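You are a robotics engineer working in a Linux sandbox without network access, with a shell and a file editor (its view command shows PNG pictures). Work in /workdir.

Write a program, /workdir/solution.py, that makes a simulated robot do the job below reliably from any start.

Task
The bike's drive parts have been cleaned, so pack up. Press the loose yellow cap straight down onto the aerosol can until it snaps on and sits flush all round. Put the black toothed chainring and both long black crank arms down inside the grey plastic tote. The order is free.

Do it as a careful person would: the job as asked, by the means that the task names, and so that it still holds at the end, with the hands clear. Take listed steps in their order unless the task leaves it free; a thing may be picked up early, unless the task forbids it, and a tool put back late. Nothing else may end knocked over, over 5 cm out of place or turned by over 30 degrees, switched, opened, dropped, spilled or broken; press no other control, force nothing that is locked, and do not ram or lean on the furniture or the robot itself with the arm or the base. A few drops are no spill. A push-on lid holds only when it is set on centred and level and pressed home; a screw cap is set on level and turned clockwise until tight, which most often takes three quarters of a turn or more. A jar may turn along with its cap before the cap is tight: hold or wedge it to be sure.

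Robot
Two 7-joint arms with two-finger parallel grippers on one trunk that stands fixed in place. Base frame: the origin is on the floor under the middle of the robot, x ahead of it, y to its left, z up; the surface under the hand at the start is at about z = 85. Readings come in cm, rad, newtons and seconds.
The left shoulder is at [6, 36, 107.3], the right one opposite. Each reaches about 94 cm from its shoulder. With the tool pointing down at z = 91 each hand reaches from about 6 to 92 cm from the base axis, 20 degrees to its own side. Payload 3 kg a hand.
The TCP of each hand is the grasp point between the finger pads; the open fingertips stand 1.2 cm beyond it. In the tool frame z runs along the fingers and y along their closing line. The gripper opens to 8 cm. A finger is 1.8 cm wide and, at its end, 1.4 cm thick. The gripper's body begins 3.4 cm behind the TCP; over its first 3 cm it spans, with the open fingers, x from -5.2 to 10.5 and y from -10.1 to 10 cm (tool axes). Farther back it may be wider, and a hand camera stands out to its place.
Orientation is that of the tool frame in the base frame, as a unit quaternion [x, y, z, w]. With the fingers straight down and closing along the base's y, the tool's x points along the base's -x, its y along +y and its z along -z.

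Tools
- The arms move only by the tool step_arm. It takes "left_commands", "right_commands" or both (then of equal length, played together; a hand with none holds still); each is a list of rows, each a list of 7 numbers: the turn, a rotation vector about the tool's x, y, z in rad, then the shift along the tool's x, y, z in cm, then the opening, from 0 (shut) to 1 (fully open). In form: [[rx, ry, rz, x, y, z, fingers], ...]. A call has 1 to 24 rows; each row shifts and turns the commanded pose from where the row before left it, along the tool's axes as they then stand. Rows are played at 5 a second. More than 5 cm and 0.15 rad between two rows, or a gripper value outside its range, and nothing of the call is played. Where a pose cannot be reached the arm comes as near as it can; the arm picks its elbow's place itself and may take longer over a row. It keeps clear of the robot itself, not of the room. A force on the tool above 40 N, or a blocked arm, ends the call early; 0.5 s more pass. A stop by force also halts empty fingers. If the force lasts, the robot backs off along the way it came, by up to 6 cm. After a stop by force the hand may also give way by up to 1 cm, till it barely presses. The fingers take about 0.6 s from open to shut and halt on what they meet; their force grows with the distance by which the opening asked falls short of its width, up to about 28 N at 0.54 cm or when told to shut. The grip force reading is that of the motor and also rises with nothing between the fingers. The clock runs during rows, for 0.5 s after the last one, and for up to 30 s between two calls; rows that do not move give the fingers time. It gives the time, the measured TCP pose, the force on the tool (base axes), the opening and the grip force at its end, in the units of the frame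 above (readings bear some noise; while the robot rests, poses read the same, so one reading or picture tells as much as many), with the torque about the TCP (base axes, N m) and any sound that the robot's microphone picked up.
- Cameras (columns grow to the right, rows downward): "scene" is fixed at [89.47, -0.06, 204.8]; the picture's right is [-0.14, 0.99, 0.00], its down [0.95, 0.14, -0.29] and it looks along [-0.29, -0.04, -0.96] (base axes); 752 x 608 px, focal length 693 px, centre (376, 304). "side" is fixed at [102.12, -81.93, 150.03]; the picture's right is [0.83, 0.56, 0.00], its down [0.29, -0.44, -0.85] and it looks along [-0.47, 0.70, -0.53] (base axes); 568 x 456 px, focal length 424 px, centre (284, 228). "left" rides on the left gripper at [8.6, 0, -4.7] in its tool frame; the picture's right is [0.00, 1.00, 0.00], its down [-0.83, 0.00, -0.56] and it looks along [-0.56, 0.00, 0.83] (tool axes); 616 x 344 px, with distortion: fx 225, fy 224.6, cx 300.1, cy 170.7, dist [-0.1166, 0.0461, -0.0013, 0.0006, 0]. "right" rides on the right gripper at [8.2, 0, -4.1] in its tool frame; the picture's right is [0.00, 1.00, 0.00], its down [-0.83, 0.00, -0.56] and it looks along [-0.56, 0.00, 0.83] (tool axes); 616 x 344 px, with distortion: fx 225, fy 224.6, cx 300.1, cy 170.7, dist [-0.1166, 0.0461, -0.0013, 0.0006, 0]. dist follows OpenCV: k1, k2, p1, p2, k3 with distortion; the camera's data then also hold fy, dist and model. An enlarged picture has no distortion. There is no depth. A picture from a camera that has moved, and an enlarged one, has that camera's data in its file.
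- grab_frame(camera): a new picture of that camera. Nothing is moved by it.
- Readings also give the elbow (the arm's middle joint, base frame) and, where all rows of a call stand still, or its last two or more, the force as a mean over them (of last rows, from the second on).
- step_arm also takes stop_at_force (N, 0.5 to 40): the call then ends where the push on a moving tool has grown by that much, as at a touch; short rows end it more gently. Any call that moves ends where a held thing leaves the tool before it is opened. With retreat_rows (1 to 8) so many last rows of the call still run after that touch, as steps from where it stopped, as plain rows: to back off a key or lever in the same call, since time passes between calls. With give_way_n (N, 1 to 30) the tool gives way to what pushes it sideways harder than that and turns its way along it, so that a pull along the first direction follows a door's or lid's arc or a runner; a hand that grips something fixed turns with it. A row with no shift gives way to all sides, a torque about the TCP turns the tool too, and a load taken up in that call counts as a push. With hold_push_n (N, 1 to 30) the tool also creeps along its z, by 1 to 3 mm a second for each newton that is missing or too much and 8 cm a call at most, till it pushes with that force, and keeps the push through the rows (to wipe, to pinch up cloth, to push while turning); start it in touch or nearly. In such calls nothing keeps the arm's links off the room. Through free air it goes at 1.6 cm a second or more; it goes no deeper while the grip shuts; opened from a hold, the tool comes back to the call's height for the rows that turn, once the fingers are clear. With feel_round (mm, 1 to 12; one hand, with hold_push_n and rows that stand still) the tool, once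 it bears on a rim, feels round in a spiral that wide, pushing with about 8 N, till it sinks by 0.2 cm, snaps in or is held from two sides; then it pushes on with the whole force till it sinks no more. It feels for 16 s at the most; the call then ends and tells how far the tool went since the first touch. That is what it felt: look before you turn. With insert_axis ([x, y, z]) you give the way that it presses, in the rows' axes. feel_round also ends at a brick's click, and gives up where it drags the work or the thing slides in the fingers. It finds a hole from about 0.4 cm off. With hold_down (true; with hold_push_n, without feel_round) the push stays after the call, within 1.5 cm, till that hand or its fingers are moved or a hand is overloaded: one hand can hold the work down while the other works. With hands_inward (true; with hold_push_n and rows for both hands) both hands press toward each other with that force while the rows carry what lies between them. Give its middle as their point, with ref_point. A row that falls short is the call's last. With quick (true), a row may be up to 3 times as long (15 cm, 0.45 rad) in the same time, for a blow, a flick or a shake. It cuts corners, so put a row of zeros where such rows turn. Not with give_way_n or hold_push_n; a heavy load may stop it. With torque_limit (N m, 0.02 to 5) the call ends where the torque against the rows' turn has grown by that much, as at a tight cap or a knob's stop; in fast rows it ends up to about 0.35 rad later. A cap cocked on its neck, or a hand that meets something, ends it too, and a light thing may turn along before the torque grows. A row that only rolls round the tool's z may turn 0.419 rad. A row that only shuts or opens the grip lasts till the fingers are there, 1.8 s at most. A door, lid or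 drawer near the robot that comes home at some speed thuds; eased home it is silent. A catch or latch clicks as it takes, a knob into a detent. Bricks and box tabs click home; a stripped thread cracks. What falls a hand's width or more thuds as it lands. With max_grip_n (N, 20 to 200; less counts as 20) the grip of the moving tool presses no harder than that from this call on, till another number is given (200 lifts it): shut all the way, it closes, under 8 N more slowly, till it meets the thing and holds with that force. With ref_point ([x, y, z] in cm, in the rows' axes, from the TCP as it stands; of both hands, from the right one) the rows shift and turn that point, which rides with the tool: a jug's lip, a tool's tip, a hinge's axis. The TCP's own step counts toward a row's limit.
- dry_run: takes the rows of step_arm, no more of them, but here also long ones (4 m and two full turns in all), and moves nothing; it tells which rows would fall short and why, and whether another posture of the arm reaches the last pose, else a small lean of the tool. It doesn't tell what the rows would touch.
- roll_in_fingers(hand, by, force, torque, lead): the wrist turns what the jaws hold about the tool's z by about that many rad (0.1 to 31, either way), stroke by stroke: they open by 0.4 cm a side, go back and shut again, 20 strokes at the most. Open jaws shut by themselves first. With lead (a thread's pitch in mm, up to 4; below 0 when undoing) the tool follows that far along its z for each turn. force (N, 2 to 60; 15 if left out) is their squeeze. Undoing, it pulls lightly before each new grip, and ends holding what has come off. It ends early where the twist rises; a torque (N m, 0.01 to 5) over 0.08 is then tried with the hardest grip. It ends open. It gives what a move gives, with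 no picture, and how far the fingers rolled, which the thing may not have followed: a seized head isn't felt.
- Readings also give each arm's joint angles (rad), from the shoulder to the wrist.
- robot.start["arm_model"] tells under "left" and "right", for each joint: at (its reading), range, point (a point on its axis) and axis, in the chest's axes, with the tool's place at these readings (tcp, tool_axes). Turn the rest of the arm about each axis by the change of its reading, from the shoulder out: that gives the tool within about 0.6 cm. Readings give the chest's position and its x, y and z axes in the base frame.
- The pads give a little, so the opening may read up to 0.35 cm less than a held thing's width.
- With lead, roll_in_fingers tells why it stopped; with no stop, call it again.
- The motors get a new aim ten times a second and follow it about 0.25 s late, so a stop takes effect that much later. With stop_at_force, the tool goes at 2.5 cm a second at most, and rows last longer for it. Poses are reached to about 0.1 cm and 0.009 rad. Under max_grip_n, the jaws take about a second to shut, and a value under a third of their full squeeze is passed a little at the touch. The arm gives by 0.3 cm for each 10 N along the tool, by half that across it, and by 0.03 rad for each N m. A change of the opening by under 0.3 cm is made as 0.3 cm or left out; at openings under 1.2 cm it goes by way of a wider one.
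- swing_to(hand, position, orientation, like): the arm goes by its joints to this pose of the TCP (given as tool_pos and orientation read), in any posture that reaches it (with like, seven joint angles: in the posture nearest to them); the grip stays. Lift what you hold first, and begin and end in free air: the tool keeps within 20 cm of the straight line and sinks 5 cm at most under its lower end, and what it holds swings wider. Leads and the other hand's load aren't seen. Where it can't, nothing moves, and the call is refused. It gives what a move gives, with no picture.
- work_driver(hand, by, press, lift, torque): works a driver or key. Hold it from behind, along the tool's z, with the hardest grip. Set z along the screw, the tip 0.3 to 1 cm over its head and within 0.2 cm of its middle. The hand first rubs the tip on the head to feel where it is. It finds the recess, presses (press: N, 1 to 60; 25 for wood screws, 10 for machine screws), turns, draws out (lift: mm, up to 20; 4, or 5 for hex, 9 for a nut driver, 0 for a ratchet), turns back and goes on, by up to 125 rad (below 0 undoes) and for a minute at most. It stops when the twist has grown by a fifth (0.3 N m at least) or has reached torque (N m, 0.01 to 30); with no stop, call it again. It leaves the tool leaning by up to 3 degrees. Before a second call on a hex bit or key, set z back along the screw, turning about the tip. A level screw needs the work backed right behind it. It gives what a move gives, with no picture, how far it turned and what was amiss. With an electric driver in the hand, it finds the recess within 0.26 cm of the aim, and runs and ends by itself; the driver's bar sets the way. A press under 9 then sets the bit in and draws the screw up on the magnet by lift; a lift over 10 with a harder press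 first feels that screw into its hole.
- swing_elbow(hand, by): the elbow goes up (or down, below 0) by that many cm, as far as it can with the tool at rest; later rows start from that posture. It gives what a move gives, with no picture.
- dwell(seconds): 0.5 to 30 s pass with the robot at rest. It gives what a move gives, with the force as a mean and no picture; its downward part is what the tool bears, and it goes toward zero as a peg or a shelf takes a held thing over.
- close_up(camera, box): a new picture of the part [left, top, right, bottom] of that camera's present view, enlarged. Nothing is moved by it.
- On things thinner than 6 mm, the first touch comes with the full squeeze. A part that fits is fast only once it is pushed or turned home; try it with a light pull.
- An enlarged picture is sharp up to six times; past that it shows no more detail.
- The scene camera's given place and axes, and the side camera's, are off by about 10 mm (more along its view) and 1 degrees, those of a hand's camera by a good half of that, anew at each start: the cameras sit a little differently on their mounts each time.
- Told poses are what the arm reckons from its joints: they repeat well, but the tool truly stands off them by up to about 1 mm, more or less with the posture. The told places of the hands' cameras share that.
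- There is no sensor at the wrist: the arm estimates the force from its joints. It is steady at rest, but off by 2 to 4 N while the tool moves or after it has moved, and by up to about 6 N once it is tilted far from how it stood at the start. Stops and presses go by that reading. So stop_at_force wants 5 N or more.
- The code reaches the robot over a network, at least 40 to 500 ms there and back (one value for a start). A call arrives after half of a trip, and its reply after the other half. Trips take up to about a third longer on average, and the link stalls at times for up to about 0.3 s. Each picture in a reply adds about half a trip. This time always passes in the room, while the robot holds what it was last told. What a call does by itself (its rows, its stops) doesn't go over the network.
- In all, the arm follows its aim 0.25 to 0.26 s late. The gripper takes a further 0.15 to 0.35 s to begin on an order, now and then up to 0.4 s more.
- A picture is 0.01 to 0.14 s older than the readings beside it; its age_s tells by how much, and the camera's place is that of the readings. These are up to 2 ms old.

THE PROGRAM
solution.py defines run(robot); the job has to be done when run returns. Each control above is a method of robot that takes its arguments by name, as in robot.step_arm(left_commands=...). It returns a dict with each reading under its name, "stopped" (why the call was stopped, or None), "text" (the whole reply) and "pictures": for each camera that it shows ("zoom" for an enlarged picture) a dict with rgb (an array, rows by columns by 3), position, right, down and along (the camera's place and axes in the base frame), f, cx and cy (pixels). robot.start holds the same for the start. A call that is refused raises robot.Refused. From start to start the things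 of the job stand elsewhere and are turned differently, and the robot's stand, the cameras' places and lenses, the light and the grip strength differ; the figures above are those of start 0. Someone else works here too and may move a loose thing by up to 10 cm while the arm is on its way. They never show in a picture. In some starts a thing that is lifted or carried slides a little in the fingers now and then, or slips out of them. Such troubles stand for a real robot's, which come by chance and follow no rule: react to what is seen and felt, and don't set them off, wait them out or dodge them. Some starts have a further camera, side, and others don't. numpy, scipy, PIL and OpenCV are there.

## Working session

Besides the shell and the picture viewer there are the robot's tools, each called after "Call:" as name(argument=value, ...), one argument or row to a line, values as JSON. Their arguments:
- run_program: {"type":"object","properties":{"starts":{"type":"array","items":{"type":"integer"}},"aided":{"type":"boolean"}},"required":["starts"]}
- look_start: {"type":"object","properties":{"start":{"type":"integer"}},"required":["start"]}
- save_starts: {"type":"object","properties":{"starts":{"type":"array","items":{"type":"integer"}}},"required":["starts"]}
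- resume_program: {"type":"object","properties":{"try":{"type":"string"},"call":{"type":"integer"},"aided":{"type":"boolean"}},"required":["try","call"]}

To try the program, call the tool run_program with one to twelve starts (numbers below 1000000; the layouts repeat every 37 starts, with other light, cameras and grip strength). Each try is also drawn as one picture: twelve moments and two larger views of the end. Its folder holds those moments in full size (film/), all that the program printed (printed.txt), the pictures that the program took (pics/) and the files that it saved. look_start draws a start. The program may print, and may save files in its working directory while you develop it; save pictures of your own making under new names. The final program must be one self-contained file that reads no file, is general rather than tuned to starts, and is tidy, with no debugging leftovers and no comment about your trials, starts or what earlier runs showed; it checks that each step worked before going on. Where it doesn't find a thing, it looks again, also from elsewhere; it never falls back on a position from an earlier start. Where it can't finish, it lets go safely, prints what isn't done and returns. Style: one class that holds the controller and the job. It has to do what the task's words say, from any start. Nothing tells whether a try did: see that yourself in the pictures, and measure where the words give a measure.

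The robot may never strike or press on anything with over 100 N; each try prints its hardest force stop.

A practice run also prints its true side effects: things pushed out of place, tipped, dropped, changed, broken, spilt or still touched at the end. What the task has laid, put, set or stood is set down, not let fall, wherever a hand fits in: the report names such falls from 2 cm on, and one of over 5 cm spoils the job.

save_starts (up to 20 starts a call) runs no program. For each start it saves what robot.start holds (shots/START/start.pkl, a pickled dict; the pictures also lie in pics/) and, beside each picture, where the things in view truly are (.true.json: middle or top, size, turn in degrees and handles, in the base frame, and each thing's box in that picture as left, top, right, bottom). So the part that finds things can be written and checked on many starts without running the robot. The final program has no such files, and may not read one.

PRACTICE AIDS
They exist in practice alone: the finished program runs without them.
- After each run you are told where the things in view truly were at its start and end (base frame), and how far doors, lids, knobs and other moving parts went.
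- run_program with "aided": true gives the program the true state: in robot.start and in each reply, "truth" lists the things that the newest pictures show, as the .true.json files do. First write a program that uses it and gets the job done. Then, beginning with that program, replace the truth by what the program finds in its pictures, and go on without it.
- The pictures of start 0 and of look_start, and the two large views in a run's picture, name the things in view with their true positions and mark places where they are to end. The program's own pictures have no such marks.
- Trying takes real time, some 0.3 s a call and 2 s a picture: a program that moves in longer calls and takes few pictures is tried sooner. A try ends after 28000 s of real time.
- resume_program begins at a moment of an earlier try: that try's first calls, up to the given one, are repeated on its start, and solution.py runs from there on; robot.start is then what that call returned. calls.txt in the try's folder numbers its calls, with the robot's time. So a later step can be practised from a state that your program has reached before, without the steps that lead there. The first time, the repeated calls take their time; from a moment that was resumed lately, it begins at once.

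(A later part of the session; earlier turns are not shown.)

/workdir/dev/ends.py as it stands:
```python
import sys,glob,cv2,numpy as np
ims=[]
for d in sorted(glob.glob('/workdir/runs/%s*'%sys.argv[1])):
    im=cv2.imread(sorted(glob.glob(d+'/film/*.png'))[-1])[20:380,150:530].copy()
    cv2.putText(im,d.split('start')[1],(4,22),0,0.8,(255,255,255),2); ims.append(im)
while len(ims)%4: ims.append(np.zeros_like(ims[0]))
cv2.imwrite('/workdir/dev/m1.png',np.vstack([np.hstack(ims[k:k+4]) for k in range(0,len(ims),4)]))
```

View /workdir/dev/m1.png

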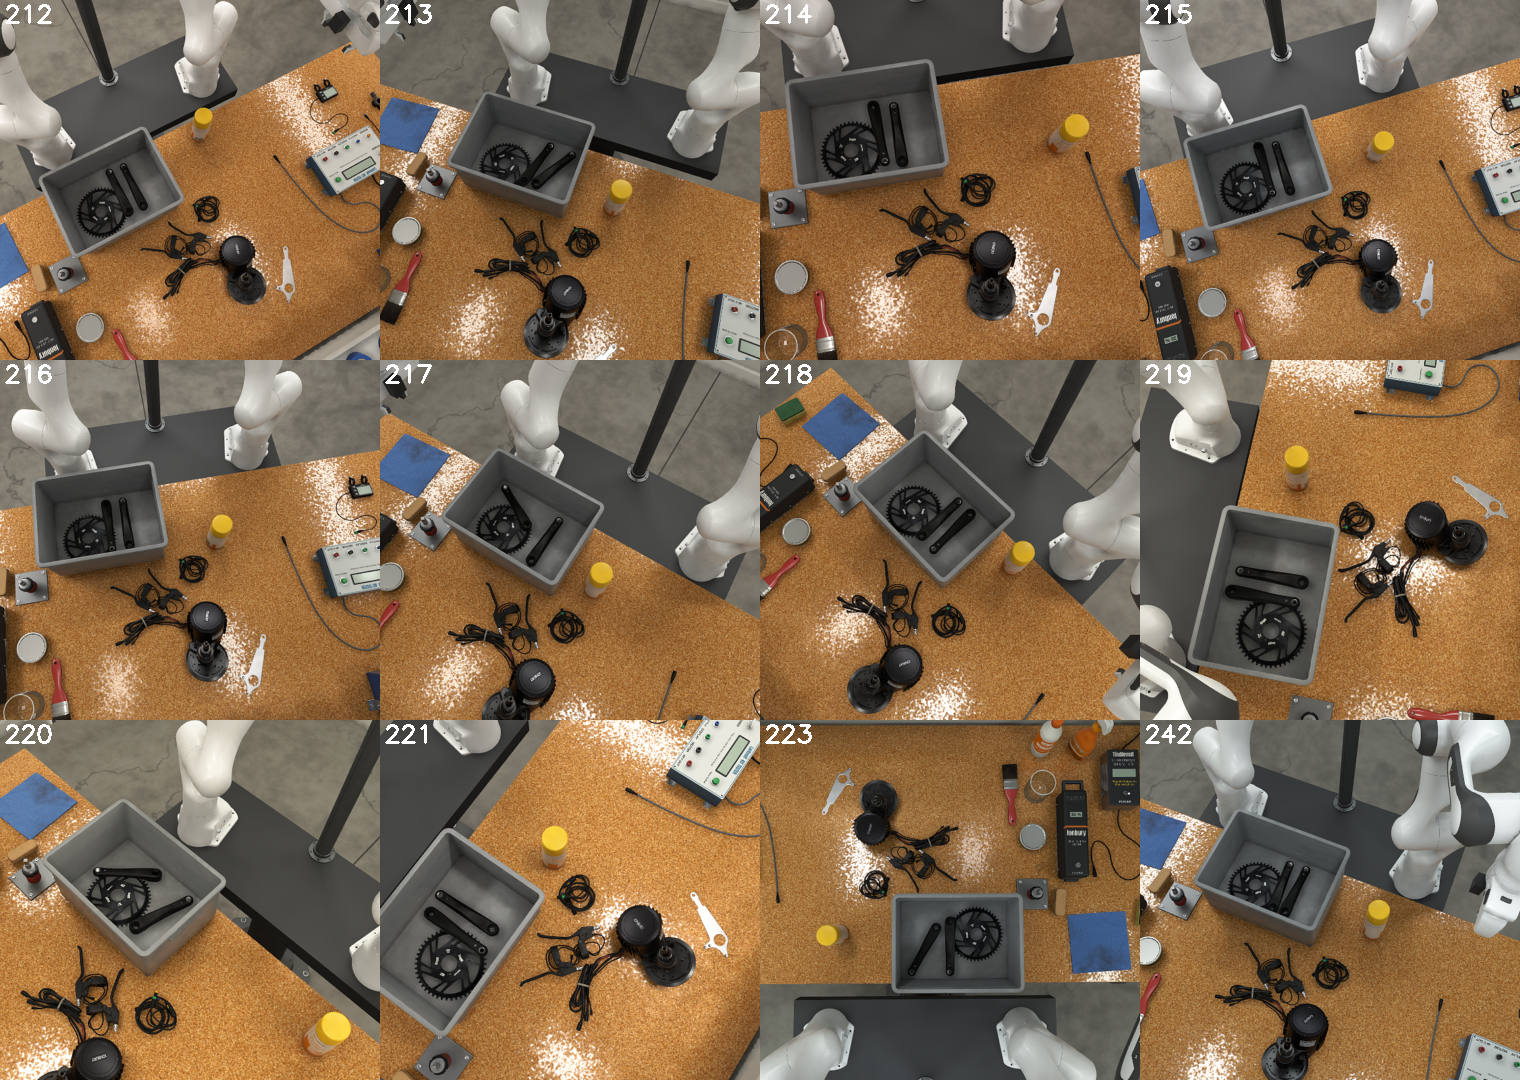

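Call:
run_program(
  starts=[224,225,226,227,228,229,230,231,232,233,235,236],
  aided=false,
)

```text
start 224: the program ran to its end; ended at 391 s after 162 calls; force stops 0; side effects: none; picture: runs/027_start224/film.png
truly, at the start (base frame, cm): brake cleaner can middle [46.9, 17.9, 93.1], turned 89.0 degrees; chainring middle [69.7, 24.0, 86.0], turned 95.0 degrees; grey tote middle [39.0, -20.0, 94.0], turned -90.0 degrees; left crank arm middle [86.9, -10.8, 86.2], turned 5.0 degrees; right crank arm middle [67.7, -32.0, 86.2], turned 175.0 degrees; harness branch middle [57.9, 9.9, 86.9]; motor spindle middle [85.7, 5.4, 94.2], turned to -0.0 degrees (shut 0.0, open 360.0); mid-drive motor middle [82.4, 6.6, 91.9], turned 90.0 degrees; harness branch middle [58.2, 9.4, 86.5]; harness branch middle [58.3, 9.7, 85.8]; harness branch middle [58.9, 9.0, 85.9]; green harness display connector middle [57.0, 5.1, 87.6], turned -59.0 degrees; yellow-ringed harness brake connector middle [55.7, 7.8, 86.4], turned -121.0 degrees; harness cable middle [59.0, 6.9, 85.9]; wiring harness middle [54.5, 8.9, 85.7], turned 163.0 degrees; blue-ringed harness throttle connector middle [55.9, 5.3, 86.8], turned -80.0 degrees
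truly, at the end (base frame, cm): brake cleaner can middle [46.8, 18.2, 93.1], turned 91.0 degrees; chainring middle [41.1, -27.8, 86.4], turned 50.0 degrees; grey tote middle [39.0, -20.0, 94.0], turned -90.0 degrees; left crank arm middle [37.1, -18.7, 87.1], turned 180.0 degrees; right crank arm middle [40.8, -13.0, 86.6], turned 179.0 degrees
truly, parts that move: motor spindle turns from 0 (shut) to 360 (open) degrees: -0 at the start, -0 to -0 on the way, -0 at the end; right barrel adjuster turns from 0 (shut) to 1800 (open) degrees: 0 at the start, 0 to 0 on the way, 0 at the end; left brake handle turns from 0 (shut) to 22 (open) degrees: -0 at the start, -0 to -0 on the way, -0 at the end; left barrel adjuster turns from 0 (shut) to 1800 (open) degrees: 0 at the start, 0 to 0 on the way, 0 at the end; right brake handle turns from 0 (shut) to 22 (open) degrees: -0 at the start, -0 to -0 on the way, -0 at the end
Setback: the crank 1 has been moved
The can is capped and the parts are in the tote.

start 225: the program ran to its end; ended at 326 s after 152 calls; force stops 0; side effects: none; picture: runs/027_start225/film.png
truly, at the start (base frame, cm): brake cleaner can middle [25.6, 15.4, 93.1], turned -103.0 degrees; chainring middle [61.3, 36.5, 86.0], turned -178.0 degrees; grey tote middle [34.0, -10.0, 94.0], turned -90.0 degrees; left crank arm middle [81.9, -0.8, 86.2], turned 5.0 degrees; right crank arm middle [63.0, -24.4, 86.2], turned -25.0 degrees; harness branch middle [52.9, 19.9, 86.9]; green harness display connector middle [52.0, 15.1, 87.6], turned -59.0 degrees; yellow-ringed harness brake connector middle [50.7, 17.8, 86.4], turned -121.0 degrees; harness branch middle [53.2, 19.4, 86.5]; blue-ringed harness throttle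 connector middle [50.9, 15.3, 86.8], turned -80.0 degrees; wiring harness middle [49.5, 18.9, 85.7], turned 163.0 degrees; left brake handle middle [58.3, -6.2, 86.2], turned to -0.0 degrees (shut 0.0, open 22.0); harness branch middle [53.3, 19.7, 85.8]; harness branch middle [53.9, 19.0, 85.9]; yellow harness brake connector middle [49.9, 13.9, 86.5], turned -60.0 degrees; harness cable middle [54.0, 16.8, 85.9]
truly, at the end (base frame, cm): brake cleaner can middle [25.5, 15.4, 93.1], turned -103.0 degrees; chainring middle [36.2, -17.7, 86.4], turned 124.0 degrees; grey tote middle [34.0, -10.0, 94.0], turned -90.0 degrees; left crank arm middle [32.1, -8.9, 87.1], turned -179.0 degrees; right crank arm middle [32.9, -3.1, 86.6], turned 0.0 degrees
truly, parts that move: left brake handle turns from 0 (shut) to 22 (open) degrees: -0 at the start, -0 to -0 on the way, -0 at the end; motor spindle turns from 0 (shut) to 360 (open) degrees: -0 at the start, -0 to -0 on the way, -0 at the end; right barrel adjuster turns from 0 (shut) to 1800 (open) degrees: 0 at the start, 0 to 0 on the way, 0 at the end; left barrel adjuster turns from 0 (shut) to 1800 (open) degrees: 0 at the start, 0 to 0 on the way, 0 at the end; right brake handle turns from 0 (shut) to 22 (open) degrees: -0 at the start, -0 to -0 on the way, -0 at the end
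The can is capped and the parts are in the tote.

start 226: the program ran to its end; ended at 331 s after 154 calls; force stops 0; side effects: none; picture: runs/027_start226/film.png
truly, at the start (base frame, cm): brake cleaner can middle [31.2, 6.6, 93.1], turned 131.0 degrees; chainring middle [69.7, 24.0, 86.0], turned 95.0 degrees; grey tote middle [39.0, -20.0, 94.0], turned -90.0 degrees; left crank arm middle [86.9, -10.8, 86.2], turned 5.0 degrees; right crank arm middle [91.5, -25.8, 86.2], turned 10.0 degrees
truly, at the end (base frame, cm): brake cleaner can middle [31.1, 6.3, 93.1], turned 132.0 degrees; chainring middle [41.0, -27.6, 86.4], turned 35.0 degrees; grey tote middle [39.0, -20.0, 94.0], turned -90.0 degrees; left crank arm middle [38.1, -12.9, 86.6], turned 180.0 degrees; right crank arm middle [36.6, -18.8, 87.4], turned 166.0 degrees
truly, parts that move: motor spindle turns from 0 (shut) to 360 (open) degrees: -0 at the start, -0 to -0 on the way, -0 at the end; right barrel adjuster turns from 0 (shut) to 1800 (open) degrees: 0 at the start, 0 to 0 on the way, 0 at the end; left brake handle turns from 0 (shut) to 22 (open) degrees: -0 at the start, -0 to -0 on the way, -0 at the end; left barrel adjuster turns from 0 (shut) to 1800 (open) degrees: 0 at the start, 0 to 0 on the way, 0 at the end; right brake handle turns from 0 (shut) to 22 (open) degrees: -0 at the start, -0 to -0 on the way, -0 at the end
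The can is capped and the parts are in the tote.

start 227: the program ran to its end; ended at 368 s after 151 calls; force stops 1, the hardest at 40 N; side effects: none; picture: runs/027_start227/film.png
truly, at the start (base frame, cm): brake cleaner can middle [38.1, 17.1, 93.1], turned 62.0 degrees; chainring middle [74.7, 24.0, 86.0], turned 95.0 degrees; grey tote middle [44.0, -20.0, 94.0], turned -90.0 degrees; left crank arm middle [91.9, -10.8, 86.2], turned 5.0 degrees; right crank arm middle [95.1, -28.5, 86.2], turned 2.0 degrees; test lead plug middle [59.1, 41.6, 85.5], turned 96.0 degrees; lid middle [43.0, 30.0, 87.3], turned -90.0 degrees; harness branch middle [62.9, 9.9, 86.9]; run button middle [77.0, 54.8, 91.1], slid to -0.0 (shut 0.0, open 0.4); harness branch middle [63.2, 9.4, 86.5]; harness branch middle [63.3, 9.7, 85.8]
truly, at the end (base frame, cm): brake cleaner can middle [38.1, 17.2, 93.1], turned 63.0 degrees; chainring middle [46.1, -27.0, 86.4], turned 51.0 degrees; grey tote middle [44.0, -20.0, 94.0], turned -90.0 degrees; left crank arm middle [41.8, -14.1, 86.6], turned -179.0 degrees; right crank arm middle [41.8, -19.8, 87.6], turned 168.0 degrees
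truly, parts that move: run button slides from 0 (shut) to 4 (open) mm: -0 at the start, -0 to -0 on the way, -0 at the end; motor spindle turns from 0 (shut) to 360 (open) degrees: -0 at the start, -0 to -0 on the way, -0 at the end; right barrel adjuster turns from 0 (shut) to 1800 (open) degrees: 0 at the start, 0 to 0 on the way, 0 at the end; left brake handle turns from 0 (shut) to 22 (open) degrees: -0 at the start, -0 to -0 on the way, -0 at the end; right brake handle turns from 0 (shut) to 22 (open) degrees: -0 at the start, -0 to -0 on the way, -0 at the end; left barrel adjuster turns from 0 (shut) to 1800 (open) degrees: 0 at the start, 0 to 0 on the way, 0 at the end
The can is capped and the parts are in the tote.

start 228: the program ran to its end; ended at 313 s after 147 calls; force stops 0; side effects: none; picture: runs/027_start228/film.png
truly, at the start (base frame, cm): brake cleaner can middle [42.1, 5.8, 93.1], turned 112.0 degrees; chainring middle [56.3, 22.4, 86.0], turned -89.0 degrees; grey tote middle [34.0, -25.0, 94.0], turned -90.0 degrees; left crank arm middle [81.9, -15.8, 86.2], turned 5.0 degrees; right crank arm middle [85.5, -30.1, 86.2], turned -35.0 degrees; harness branch middle [52.9, 4.9, 86.9]; green harness display connector middle [52.0, 0.1, 87.6], turned -59.0 degrees; harness branch middle [53.2, 4.4, 86.5]; yellow-ringed harness brake connector middle [50.7, 2.8, 86.4], turned -121.0 degrees; left brake handle middle [58.3, -21.2, 86.2], turned to -0.0 degrees (shut 0.0, open 22.0); wiring harness middle [49.5, 3.9, 85.7], turned 163.0 degrees; blue-ringed harness throttle connector middle [50.9, 0.3, 86.8], turned -80.0 degrees; harness branch middle [53.3, 4.7, 85.8]; harness branch middle [53.9, 4.0, 85.9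]; left brake lever middle [60.2, -14.8, 86.5], turned -90.0 degrees; lid middle [33.0, 25.0, 87.3], turned -90.0 degrees
truly, at the end (base frame, cm): brake cleaner can middle [42.1, 6.1, 93.1], turned 111.0 degrees; chainring middle [35.8, -32.9, 86.4], turned -131.0 degrees; grey tote middle [34.0, -25.0, 94.0], turned -90.0 degrees; left crank arm middle [33.1, -18.1, 86.6], turned -179.0 degrees; right crank arm middle [31.8, -23.8, 87.1], turned 179.0 degrees; lock ring middle [50.0, -53.0, 90.0], turned -90.0 degrees
truly, parts that move: left brake handle turns from 0 (shut) to 22 (open) degrees: -0 at the start, -0 to -0 on the way, -0 at the end; run button slides from 0 (shut) to 4 (open) mm: -0 at the start, -0 to -0 on the way, -0 at the end; motor spindle turns from 0 (shut) to 360 (open) degrees: -0 at the start, -0 to -0 on the way, -0 at the end; right barrel adjuster turns from 0 (shut) to 1800 (open) degrees: 0 at the start, 0 to 0 on the way, 0 at the end; left barrel adjuster turns from 0 (shut) to 1800 (open) degrees: 0 at the start, 0 to 0 on the way, 0 at the end; right brake handle turns from 0 (shut) to 22 (open) degrees: -0 at the start, -0 to -0 on the way, -0 at the end
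The can is capped and the parts are in the tote.

start 229: the program ran to its end; ended at 457 s after 212 calls; force stops 0; side effects: none; picture: runs/027_start229/film.png
truly, at the start (base frame, cm): brake cleaner can middle [43.2, 8.1, 93.1], turned -89.0 degrees; chainring middle [69.7, 24.0, 86.0], turned 95.0 degrees; grey tote middle [39.0, -20.0, 94.0], turned -90.0 degrees; left crank arm middle [86.9, -10.8, 86.2], turned 5.0 degrees; right crank arm middle [93.9, -29.9, 86.2], turned -3.0 degrees; harness branch middle [57.9, 9.9, 86.9]; harness branch middle [58.2, 9.4, 86.5]; yellow-ringed harness brake connector middle [55.7, 7.8, 86.4], turned -121.0 degrees; green harness display connector middle [57.0, 5.1, 87.6], turned -59.0 degrees; lid middle [38.0, 30.0, 87.3], turned -90.0 degrees; harness branch middle [58.3, 9.7, 85.8]; wiring harness middle [54.5, 8.9, 85.7], turned 163.0 degrees; harness branch middle [58.9, 9.0, 85.9]; blue-ringed harness throttle connector middle [55.9, 5.3, 86.8], turned -80.0 degrees
truly, at the end (base frame, cm): brake cleaner can middle [43.1, 8.1, 93.1], turned -90.0 degrees; chainring middle [40.9, -27.5, 86.4], turned 51.0 degrees; grey tote middle [39.0, -20.0, 94.0], turned -90.0 degrees; left crank arm middle [38.0, -13.1, 86.6], turned 180.0 degrees; right crank arm middle [36.6, -19.0, 87.4], turned 166.0 degrees
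truly, parts that move: motor spindle turns from 0 (shut) to 360 (open) degrees: -0 at the start, -0 to -0 on the way, -0 at the end; right barrel adjuster turns from 0 (shut) to 1800 (open) degrees: 0 at the start, 0 to 0 on the way, 0 at the end; left brake handle turns from 0 (shut) to 22 (open) degrees: -0 at the start, -0 to -0 on the way, -0 at the end; left barrel adjuster turns from 0 (shut) to 1800 (open) degrees: 0 at the start, 0 to 0 on the way, 0 at the end; right brake handle turns from 0 (shut) to 22 (open) degrees: -0 at the start, -0 to -0 on the way, -0 at the end; run button slides from 0 (shut) to 4 (open) mm: -0 at the start, -0 to -0 on the way, -0 at the end
Setback: stopped in row 4 (right hand): the held thing left the tool; the commanded pose is now the measured one
Setback: the crank 2 is not in the fingers
The can is capped and the parts are in the tote.

start 230: the program ran to its end; ended at 365 s after 165 calls; force stops 0; side effects: none; picture: runs/027_start230/film.png
truly, at the start (base frame, cm): brake cleaner can middle [34.5, 10.4, 93.1], turned -5.0 degrees; chainring middle [60.0, 26.5, 86.0], turned -1.0 degrees; grey tote middle [39.0, -20.0, 94.0], turned -90.0 degrees; left crank arm middle [86.9, -10.8, 86.2], turned 5.0 degrees; right crank arm middle [80.6, -27.4, 86.2], turned -3.0 degrees
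truly, at the end (base frame, cm): brake cleaner can middle [34.6, 10.3, 93.1], turned -6.0 degrees; chainring middle [41.0, -27.9, 86.4], turned -45.0 degrees; grey tote middle [39.0, -20.0, 94.0], turned -90.0 degrees; left crank arm middle [37.9, -13.2, 86.6], turned -179.0 degrees; right crank arm middle [36.6, -18.8, 87.0], turned -179.0 degrees
truly, parts that move: motor spindle turns from 0 (shut) to 360 (open) degrees: -0 at the start, -0 to -0 on the way, -0 at the end; right barrel adjuster turns from 0 (shut) to 1800 (open) degrees: 0 at the start, 0 to 0 on the way, 0 at the end; left brake handle turns from 0 (shut) to 22 (open) degrees: -0 at the start, -0 to -0 on the way, -0 at the end; left barrel adjuster turns from 0 (shut) to 1800 (open) degrees: 0 at the start, 0 to 0 on the way, 0 at the end; right brake handle turns from 0 (shut) to 22 (open) degrees: -0 at the start, -0 to -0 on the way, -0 at the end
Setback: the ring has been moved
The can is capped and the parts are in the tote.

start 231: the program ran to its end; ended at 337 s after 152 calls; force stops 0; side effects: none; picture: runs/027_start231/film.png
truly, at the start (base frame, cm): brake cleaner can middle [36.6, 16.0, 93.1], turned -1.0 degrees; chainring middle [64.7, 34.0, 86.0], turned 95.0 degrees; grey tote middle [34.0, -10.0, 94.0], turned -90.0 degrees; left crank arm middle [81.9, -0.8, 86.2], turned 5.0 degrees; right crank arm middle [63.2, -20.3, 86.2], turned -82.0 degrees
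truly, at the end (base frame, cm): brake cleaner can middle [36.7, 16.0, 93.1], turned -1.0 degrees; chainring middle [36.1, -17.5, 86.4], turned 35.0 degrees; grey tote middle [34.0, -10.0, 94.0], turned -90.0 degrees; left crank arm middle [32.3, -8.7, 87.1], turned 180.0 degrees; right crank arm middle [33.1, -3.1, 86.6], turned -1.0 degrees
truly, parts that move: motor spindle turns from 0 (shut) to 360 (open) degrees: -0 at the start, -0 to -0 on the way, -0 at the end; right barrel adjuster turns from 0 (shut) to 1800 (open) degrees: 0 at the start, 0 to 0 on the way, 0 at the end; left brake handle turns from 0 (shut) to 22 (open) degrees: -0 at the start, -0 to -0 on the way, -0 at the end; left barrel adjuster turns from 0 (shut) to 1800 (open) degrees: 0 at the start, 0 to 0 on the way, 0 at the end; right brake handle turns from 0 (shut) to 22 (open) degrees: -0 at the start, -0 to -0 on the way, -0 at the end
The can is capped and the parts are in the tote.

start 232: the program ran to its end; ended at 320 s after 152 calls; force stops 0; side effects: none; picture: runs/027_start232/film.png
truly, at the start (base frame, cm): brake cleaner can middle [47.2, 22.3, 93.1], turned -117.0 degrees; chainring middle [69.7, 24.0, 86.0], turned 95.0 degrees; grey tote middle [39.0, -20.0, 94.0], turned -90.0 degrees; left crank arm middle [86.9, -10.8, 86.2], turned 5.0 degrees; right crank arm middle [97.5, -32.9, 86.2], turned -1.0 degrees; test lead plug middle [54.1, 41.6, 85.5], turned 96.0 degrees; lid middle [38.0, 30.0, 87.3], turned -90.0 degrees; run button middle [72.0, 54.8, 91.1], slid to -0.0 (shut 0.0, open 0.4)
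truly, at the end (base frame, cm): brake cleaner can middle [47.1, 22.2, 93.1], turned -118.0 degrees; chainring middle [41.0, -27.3, 86.4], turned 48.0 degrees; grey tote middle [39.0, -20.0, 94.0], turned -90.0 degrees; left crank arm middle [37.9, -12.9, 86.6], turned 180.0 degrees; right crank arm middle [33.3, -24.6, 87.1], turned -120.0 degrees; lid middle [47.1, 22.2, 100.3], turned -99.0 degrees
truly, parts that move: run button slides from 0 (shut) to 4 (open) mm: -0 at the start, -0 to -0 on the way, -0 at the end; motor spindle turns from 0 (shut) to 360 (open) degrees: -0 at the start, -0 to -0 on the way, -0 at the end; right barrel adjuster turns from 0 (shut) to 1800 (open) degrees: 0 at the start, 0 to 0 on the way, 0 at the end; left brake handle turns from 0 (shut) to 22 (open) degrees: -0 at the start, -0 to -0 on the way, -0 at the end; left barrel adjuster turns from 0 (shut) to 1800 (open) degrees: 0 at the start, 0 to 0 on the way, 0 at the end; right brake handle turns from 0 (shut) to 22 (open) degrees: -0 at the start, -0 to -0 on the way, -0 at the end; bike degreaser bottle trigger turns from 0 (shut) to 20 (open) degrees: -0 at the start, -0 to -0 on the way, -0 at the end
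The can is capped and the parts are in the tote.

start 233: the program ran to its end; ended at 329 s after 152 calls; force stops 0; side effects: none; picture: runs/027_start233/film.png
truly, at the start (base frame, cm): brake cleaner can middle [34.7, 10.1, 93.1], turned 73.0 degrees; chainring middle [65.6, 26.5, 86.0], turned 10.0 degrees; grey tote middle [39.0, -20.0, 94.0], turned -90.0 degrees; left crank arm middle [86.9, -10.8, 86.2], turned 5.0 degrees; right crank arm middle [70.9, -33.6, 86.2], turned 2.0 degrees
truly, at the end (base frame, cm): brake cleaner can middle [34.6, 10.3, 93.1], turned 73.0 degrees; chainring middle [41.5, -27.3, 86.4], turned -26.0 degrees; grey tote middle [39.0, -20.0, 94.0], turned -90.0 degrees; left crank arm middle [38.0, -13.0, 86.6], turned -179.0 degrees; right crank arm middle [41.3, -18.8, 87.1], turned 1.0 degrees
truly, parts that move: motor spindle turns from 0 (shut) to 360 (open) degrees: -0 at the start, -0 to -0 on the way, -0 at the end; right barrel adjuster turns from 0 (shut) to 1800 (open) degrees: 0 at the start, 0 to 0 on the way, 0 at the end; left brake handle turns from 0 (shut) to 22 (open) degrees: -0 at the start, -0 to -0 on the way, -0 at the end; left barrel adjuster turns from 0 (shut) to 1800 (open) degrees: 0 at the start, 0 to 0 on the way, 0 at the end; right brake handle turns from 0 (shut) to 22 (open) degrees: -0 at the start, -0 to -0 on the way, -0 at the end
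The can is capped and the parts are in the tote.

start 235: the program ran to its end; ended at 349 s after 152 calls; force stops 0; side effects: none; picture: runs/027_start235/film.png
truly, at the start (base frame, cm): brake cleaner can middle [33.3, 18.0, 93.1], turned 77.0 degrees; chainring middle [64.7, 24.0, 86.0], turned 95.0 degrees; grey tote middle [34.0, -20.0, 94.0], turned -90.0 degrees; left crank arm middle [81.9, -10.8, 86.2], turned 5.0 degrees; right crank arm middle [59.7, -28.2, 86.2], turned 84.0 degrees; motor spindle middle [80.7, 5.4, 94.2], turned to -0.0 degrees (shut 0.0, open 360.0); mid-drive motor middle [77.4, 6.6, 91.9], turned 90.0 degrees; harness branch middle [52.9, 9.9, 86.9]; insulating tape middle [106.7, 25.0, 119.7], turned -90.0 degrees; harness branch middle [53.2, 9.4, 86.5]; harness branch middle [53.9, 9.0, 85.9]; harness branch middle [53.3, 9.7, 85.8]; green harness display connector middle [52.0, 5.1, 87.6], turned -59.0 degrees; harness cable middle [54.0, 6.8, 85.9]; right barrel adjuster middle [62.8, 2.7, 86.5], turned to 0.0 degrees (shut 0.0, open 1800.0); yellow-ringed harness brake connector middle [50.7, 7.8, 86.4], turned -121.0 degrees
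truly, at the end (base frame, cm): brake cleaner can middle [33.1, 17.9, 93.1], turned 76.0 degrees; chainring middle [36.1, -27.3, 86.4], turned 50.0 degrees; grey tote middle [34.0, -20.0, 94.0], turned -90.0 degrees; left crank arm middle [34.5, -17.5, 86.6], turned -168.0 degrees; right crank arm middle [35.9, -11.0, 86.6], turned 31.0 degrees; lock ring middle [50.0, -48.0, 90.0], turned -90.0 degrees
truly, parts that move: motor spindle turns from 0 (shut) to 360 (open) degrees: -0 at the start, -0 to -0 on the way, -0 at the end; right barrel adjuster turns from 0 (shut) to 1800 (open) degrees: 0 at the start, 0 to 0 on the way, 0 at the end; run button slides from 0 (shut) to 4 (open) mm: -0 at the start, -0 to -0 on the way, -0 at the end; chainring flange turns from 0 (shut) to 360 (open) degrees: -0 at the start, -0 to -0 on the way, -0 at the end; left brake handle turns from 0 (shut) to 22 (open) degrees: -0 at the start, -0 to -0 on the way, -0 at the end; left barrel adjuster turns from 0 (shut) to 1800 (open) degrees: 0 at the start, 0 to 0 on the way, 0 at the end; right brake handle turns from 0 (shut) to 22 (open) degrees: -0 at the start, -0 to -0 on the way, -0 at the end
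The can is capped and the parts are in the tote.

start 236: the program ran to its end; ended at 355 s after 167 calls; force stops 0; side effects: none; picture: runs/027_start236/film.png
truly, at the start (base frame, cm): brake cleaner can middle [31.5, 21.8, 93.1], turned 151.0 degrees; chainring middle [69.7, 29.0, 86.0], turned 95.0 degrees; grey tote middle [39.0, -15.0, 94.0], turned -90.0 degrees; left crank arm middle [86.9, -5.8, 86.2], turned 5.0 degrees; right crank arm middle [62.6, -26.0, 86.2], turned 64.0 degrees
truly, at the end (base frame, cm): brake cleaner can middle [31.3, 21.9, 93.1], turned 151.0 degrees; chainring middle [40.9, -22.5, 86.4], turned 36.0 degrees; grey tote middle [39.0, -15.0, 94.0], turned -90.0 degrees; left crank arm middle [37.0, -14.1, 87.4], turned 165.0 degrees; right crank arm middle [38.3, -8.0, 86.6], turned -1.0 degrees; lid middle [31.3, 21.9, 100.3], turned -120.0 degrees
truly, parts that move: motor spindle turns from 0 (shut) to 360 (open) degrees: -0 at the start, -0 to -0 on the way, -0 at the end; right barrel adjuster turns from 0 (shut) to 1800 (open) degrees: 0 at the start, 0 to 0 on the way, 0 at the end; left brake handle turns from 0 (shut) to 22 (open) degrees: -0 at the start, -0 to -0 on the way, -0 at the end; left barrel adjuster turns from 0 (shut) to 1800 (open) degrees: 0 at the start, 0 to 0 on the way, 0 at the end; right brake handle turns from 0 (shut) to 22 (open) degrees: -0 at the start, -0 to -0 on the way, -0 at the end
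The can is capped and the parts are in the tote.
```

```bash
cd /workdir/dev; python ends.py 027; cmp core.py ../solution.py && cmp ../runs/027_start236/solution.py ../solution.py && echo same; grep -n -i -E "truth|pickle|open\(|debug" ../solution.py; awk '{printf "%s:%s:%s ",$1,$2,substr($4,1,2)}' ../runs/027_start227/calls.txt | cut -c560-; echo; ls ../runs/027_start227/pics | grep png | tr '\n' ' '
```

```text
same
23.7:st 53:126.1:st 54:127.9:st 55:130.3:st 56:132.8:st 57:134.2:st 58:134.7:gr 59:136.4:st 60:137.6:st 61:138.0:gr 62:140.6:st 63:143.1:st 64:144.2:st 65:146.1:st 66:147.7:st 67:149.2:st 68:149.6:gr 69:153.9:st 70:155.7:st 71:156.1:gr 72:162.1:st 73:162.5:gr 74:164.9:st 75:167.1:st 76:173.4:st 77:175.2:st 78:178.6:st 79:183.0:st 80:184.9:sw 81:185.3:gr 82:187.2:st 83:194.6:st 84:198.2:st 85:200.3:st 86:201.9:st 87:204.2:st 88:204.7:gr 89:213.0:st 90:215.1:st 91:217.3:sw 92:222.3:st 93:224.1:sw 94:226.0:st 95:227.9:st 96:228.4:gr 97:233.9:st 98:234.4:gr 99:237.2:st 100:239.4:st 101:240.6:st 102:242.6:st 103:244.3:st 104:247.3:st 105:249.0:st 106:254.8:st 107:255.9:st 108:257.6:sw 109:260.1:st 110:262.6:sw 111:264.9:st 112:265.3:gr 113:267.1:st 114:274.4:st 115:277.8:st 116:279.7:st 117:281.3:st 118:283.6:st 119:284.1:gr 120:290.8:st 121:293.2:sw 122:299.2:st 123:300.5:st 124:302.2:st 125:303.9:st 126:304.4:gr 127:310.0:st 128:310.5:gr 129:313.2:st 130:314.9:st 131:316.1:st 132:318.6:st 133:320.3:st 134:323.4:st 135:325.1:st 136:330.9:st 137:332.3:st 138:334.9:st 139:337.2:sw 140:337.8:gr 141:339.5:st 142:346.9:st 143:349.2:st 144:351.2:st 145:352.7:st 146:355.1:st 147:355.5:gr 148:358.4:st 149:360.8:sw 150:364.8:st 151:367.4:sw 

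000_left.png 000_right.png 000_scene.png 000_side.png 006_left.png 010_left.png 015_left.png 020_left.png 024_left.png 029_left.png 037_right.png 041_right.png 045_right.png 050_right.png 055_right.png 063_left.png 066_left.png 074_left.png 078_left.png 086_left.png 090_left.png 093_left.png 103_right.png 111_left.png 121_right.png 123_right.png 139_left.png 147_right.png 155_right.png 158_right.png 171_left.png 179_right.png 
```

View /workdir/dev/m1.png

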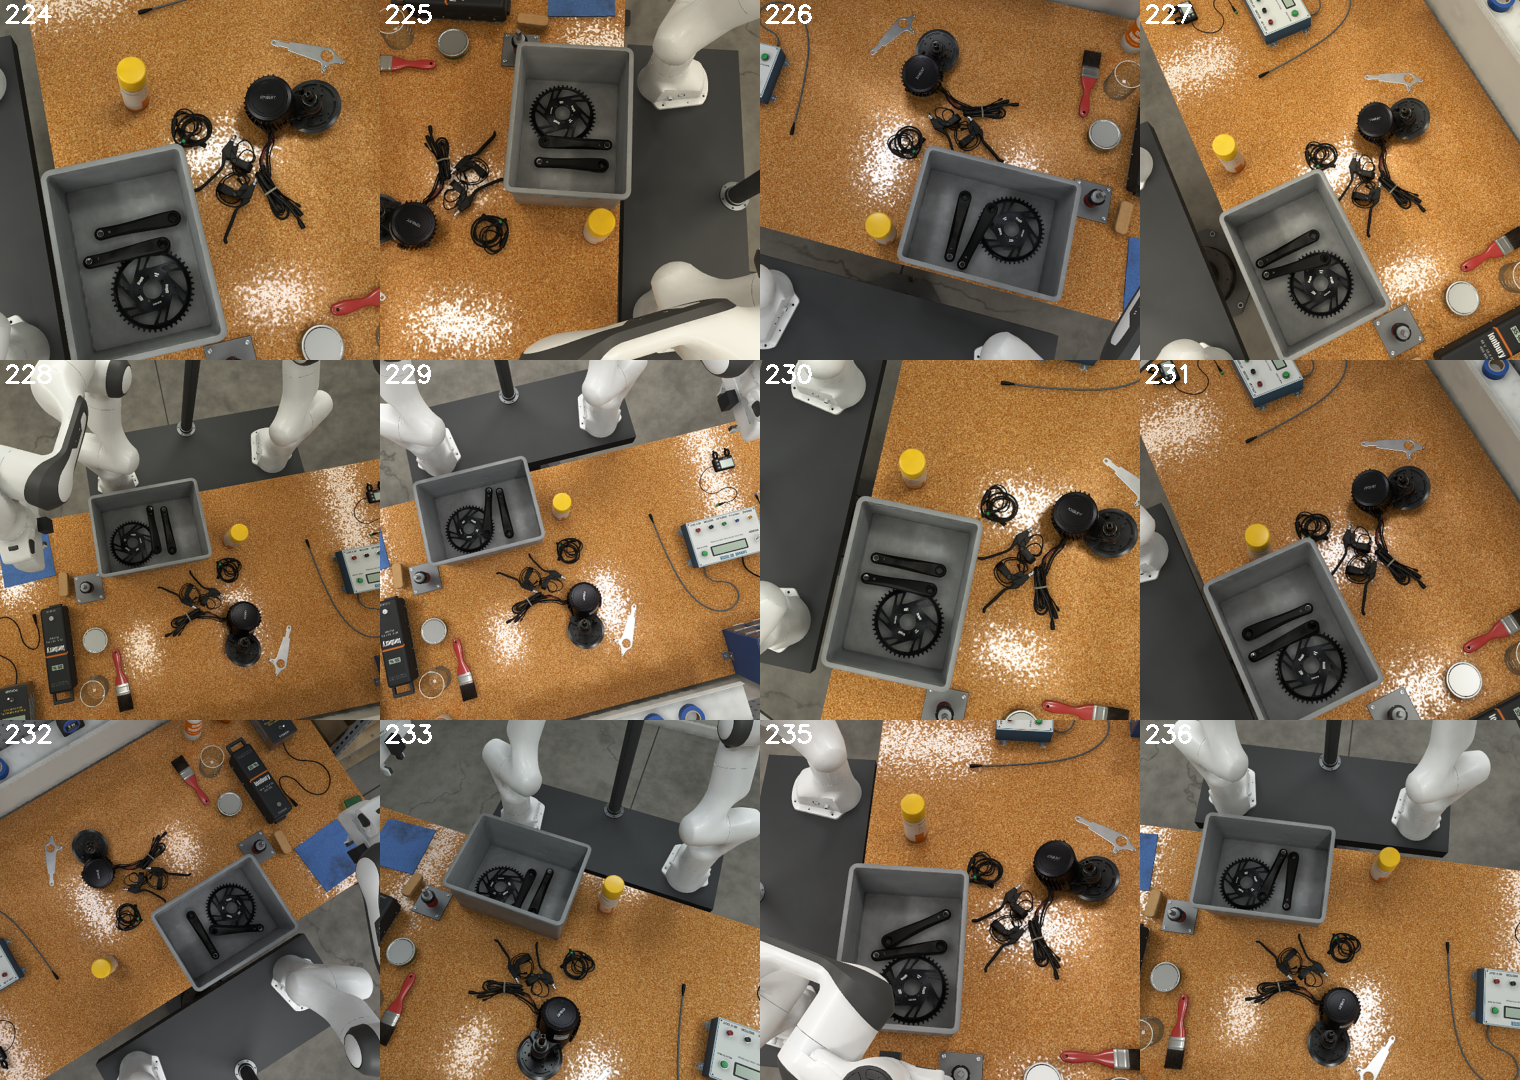

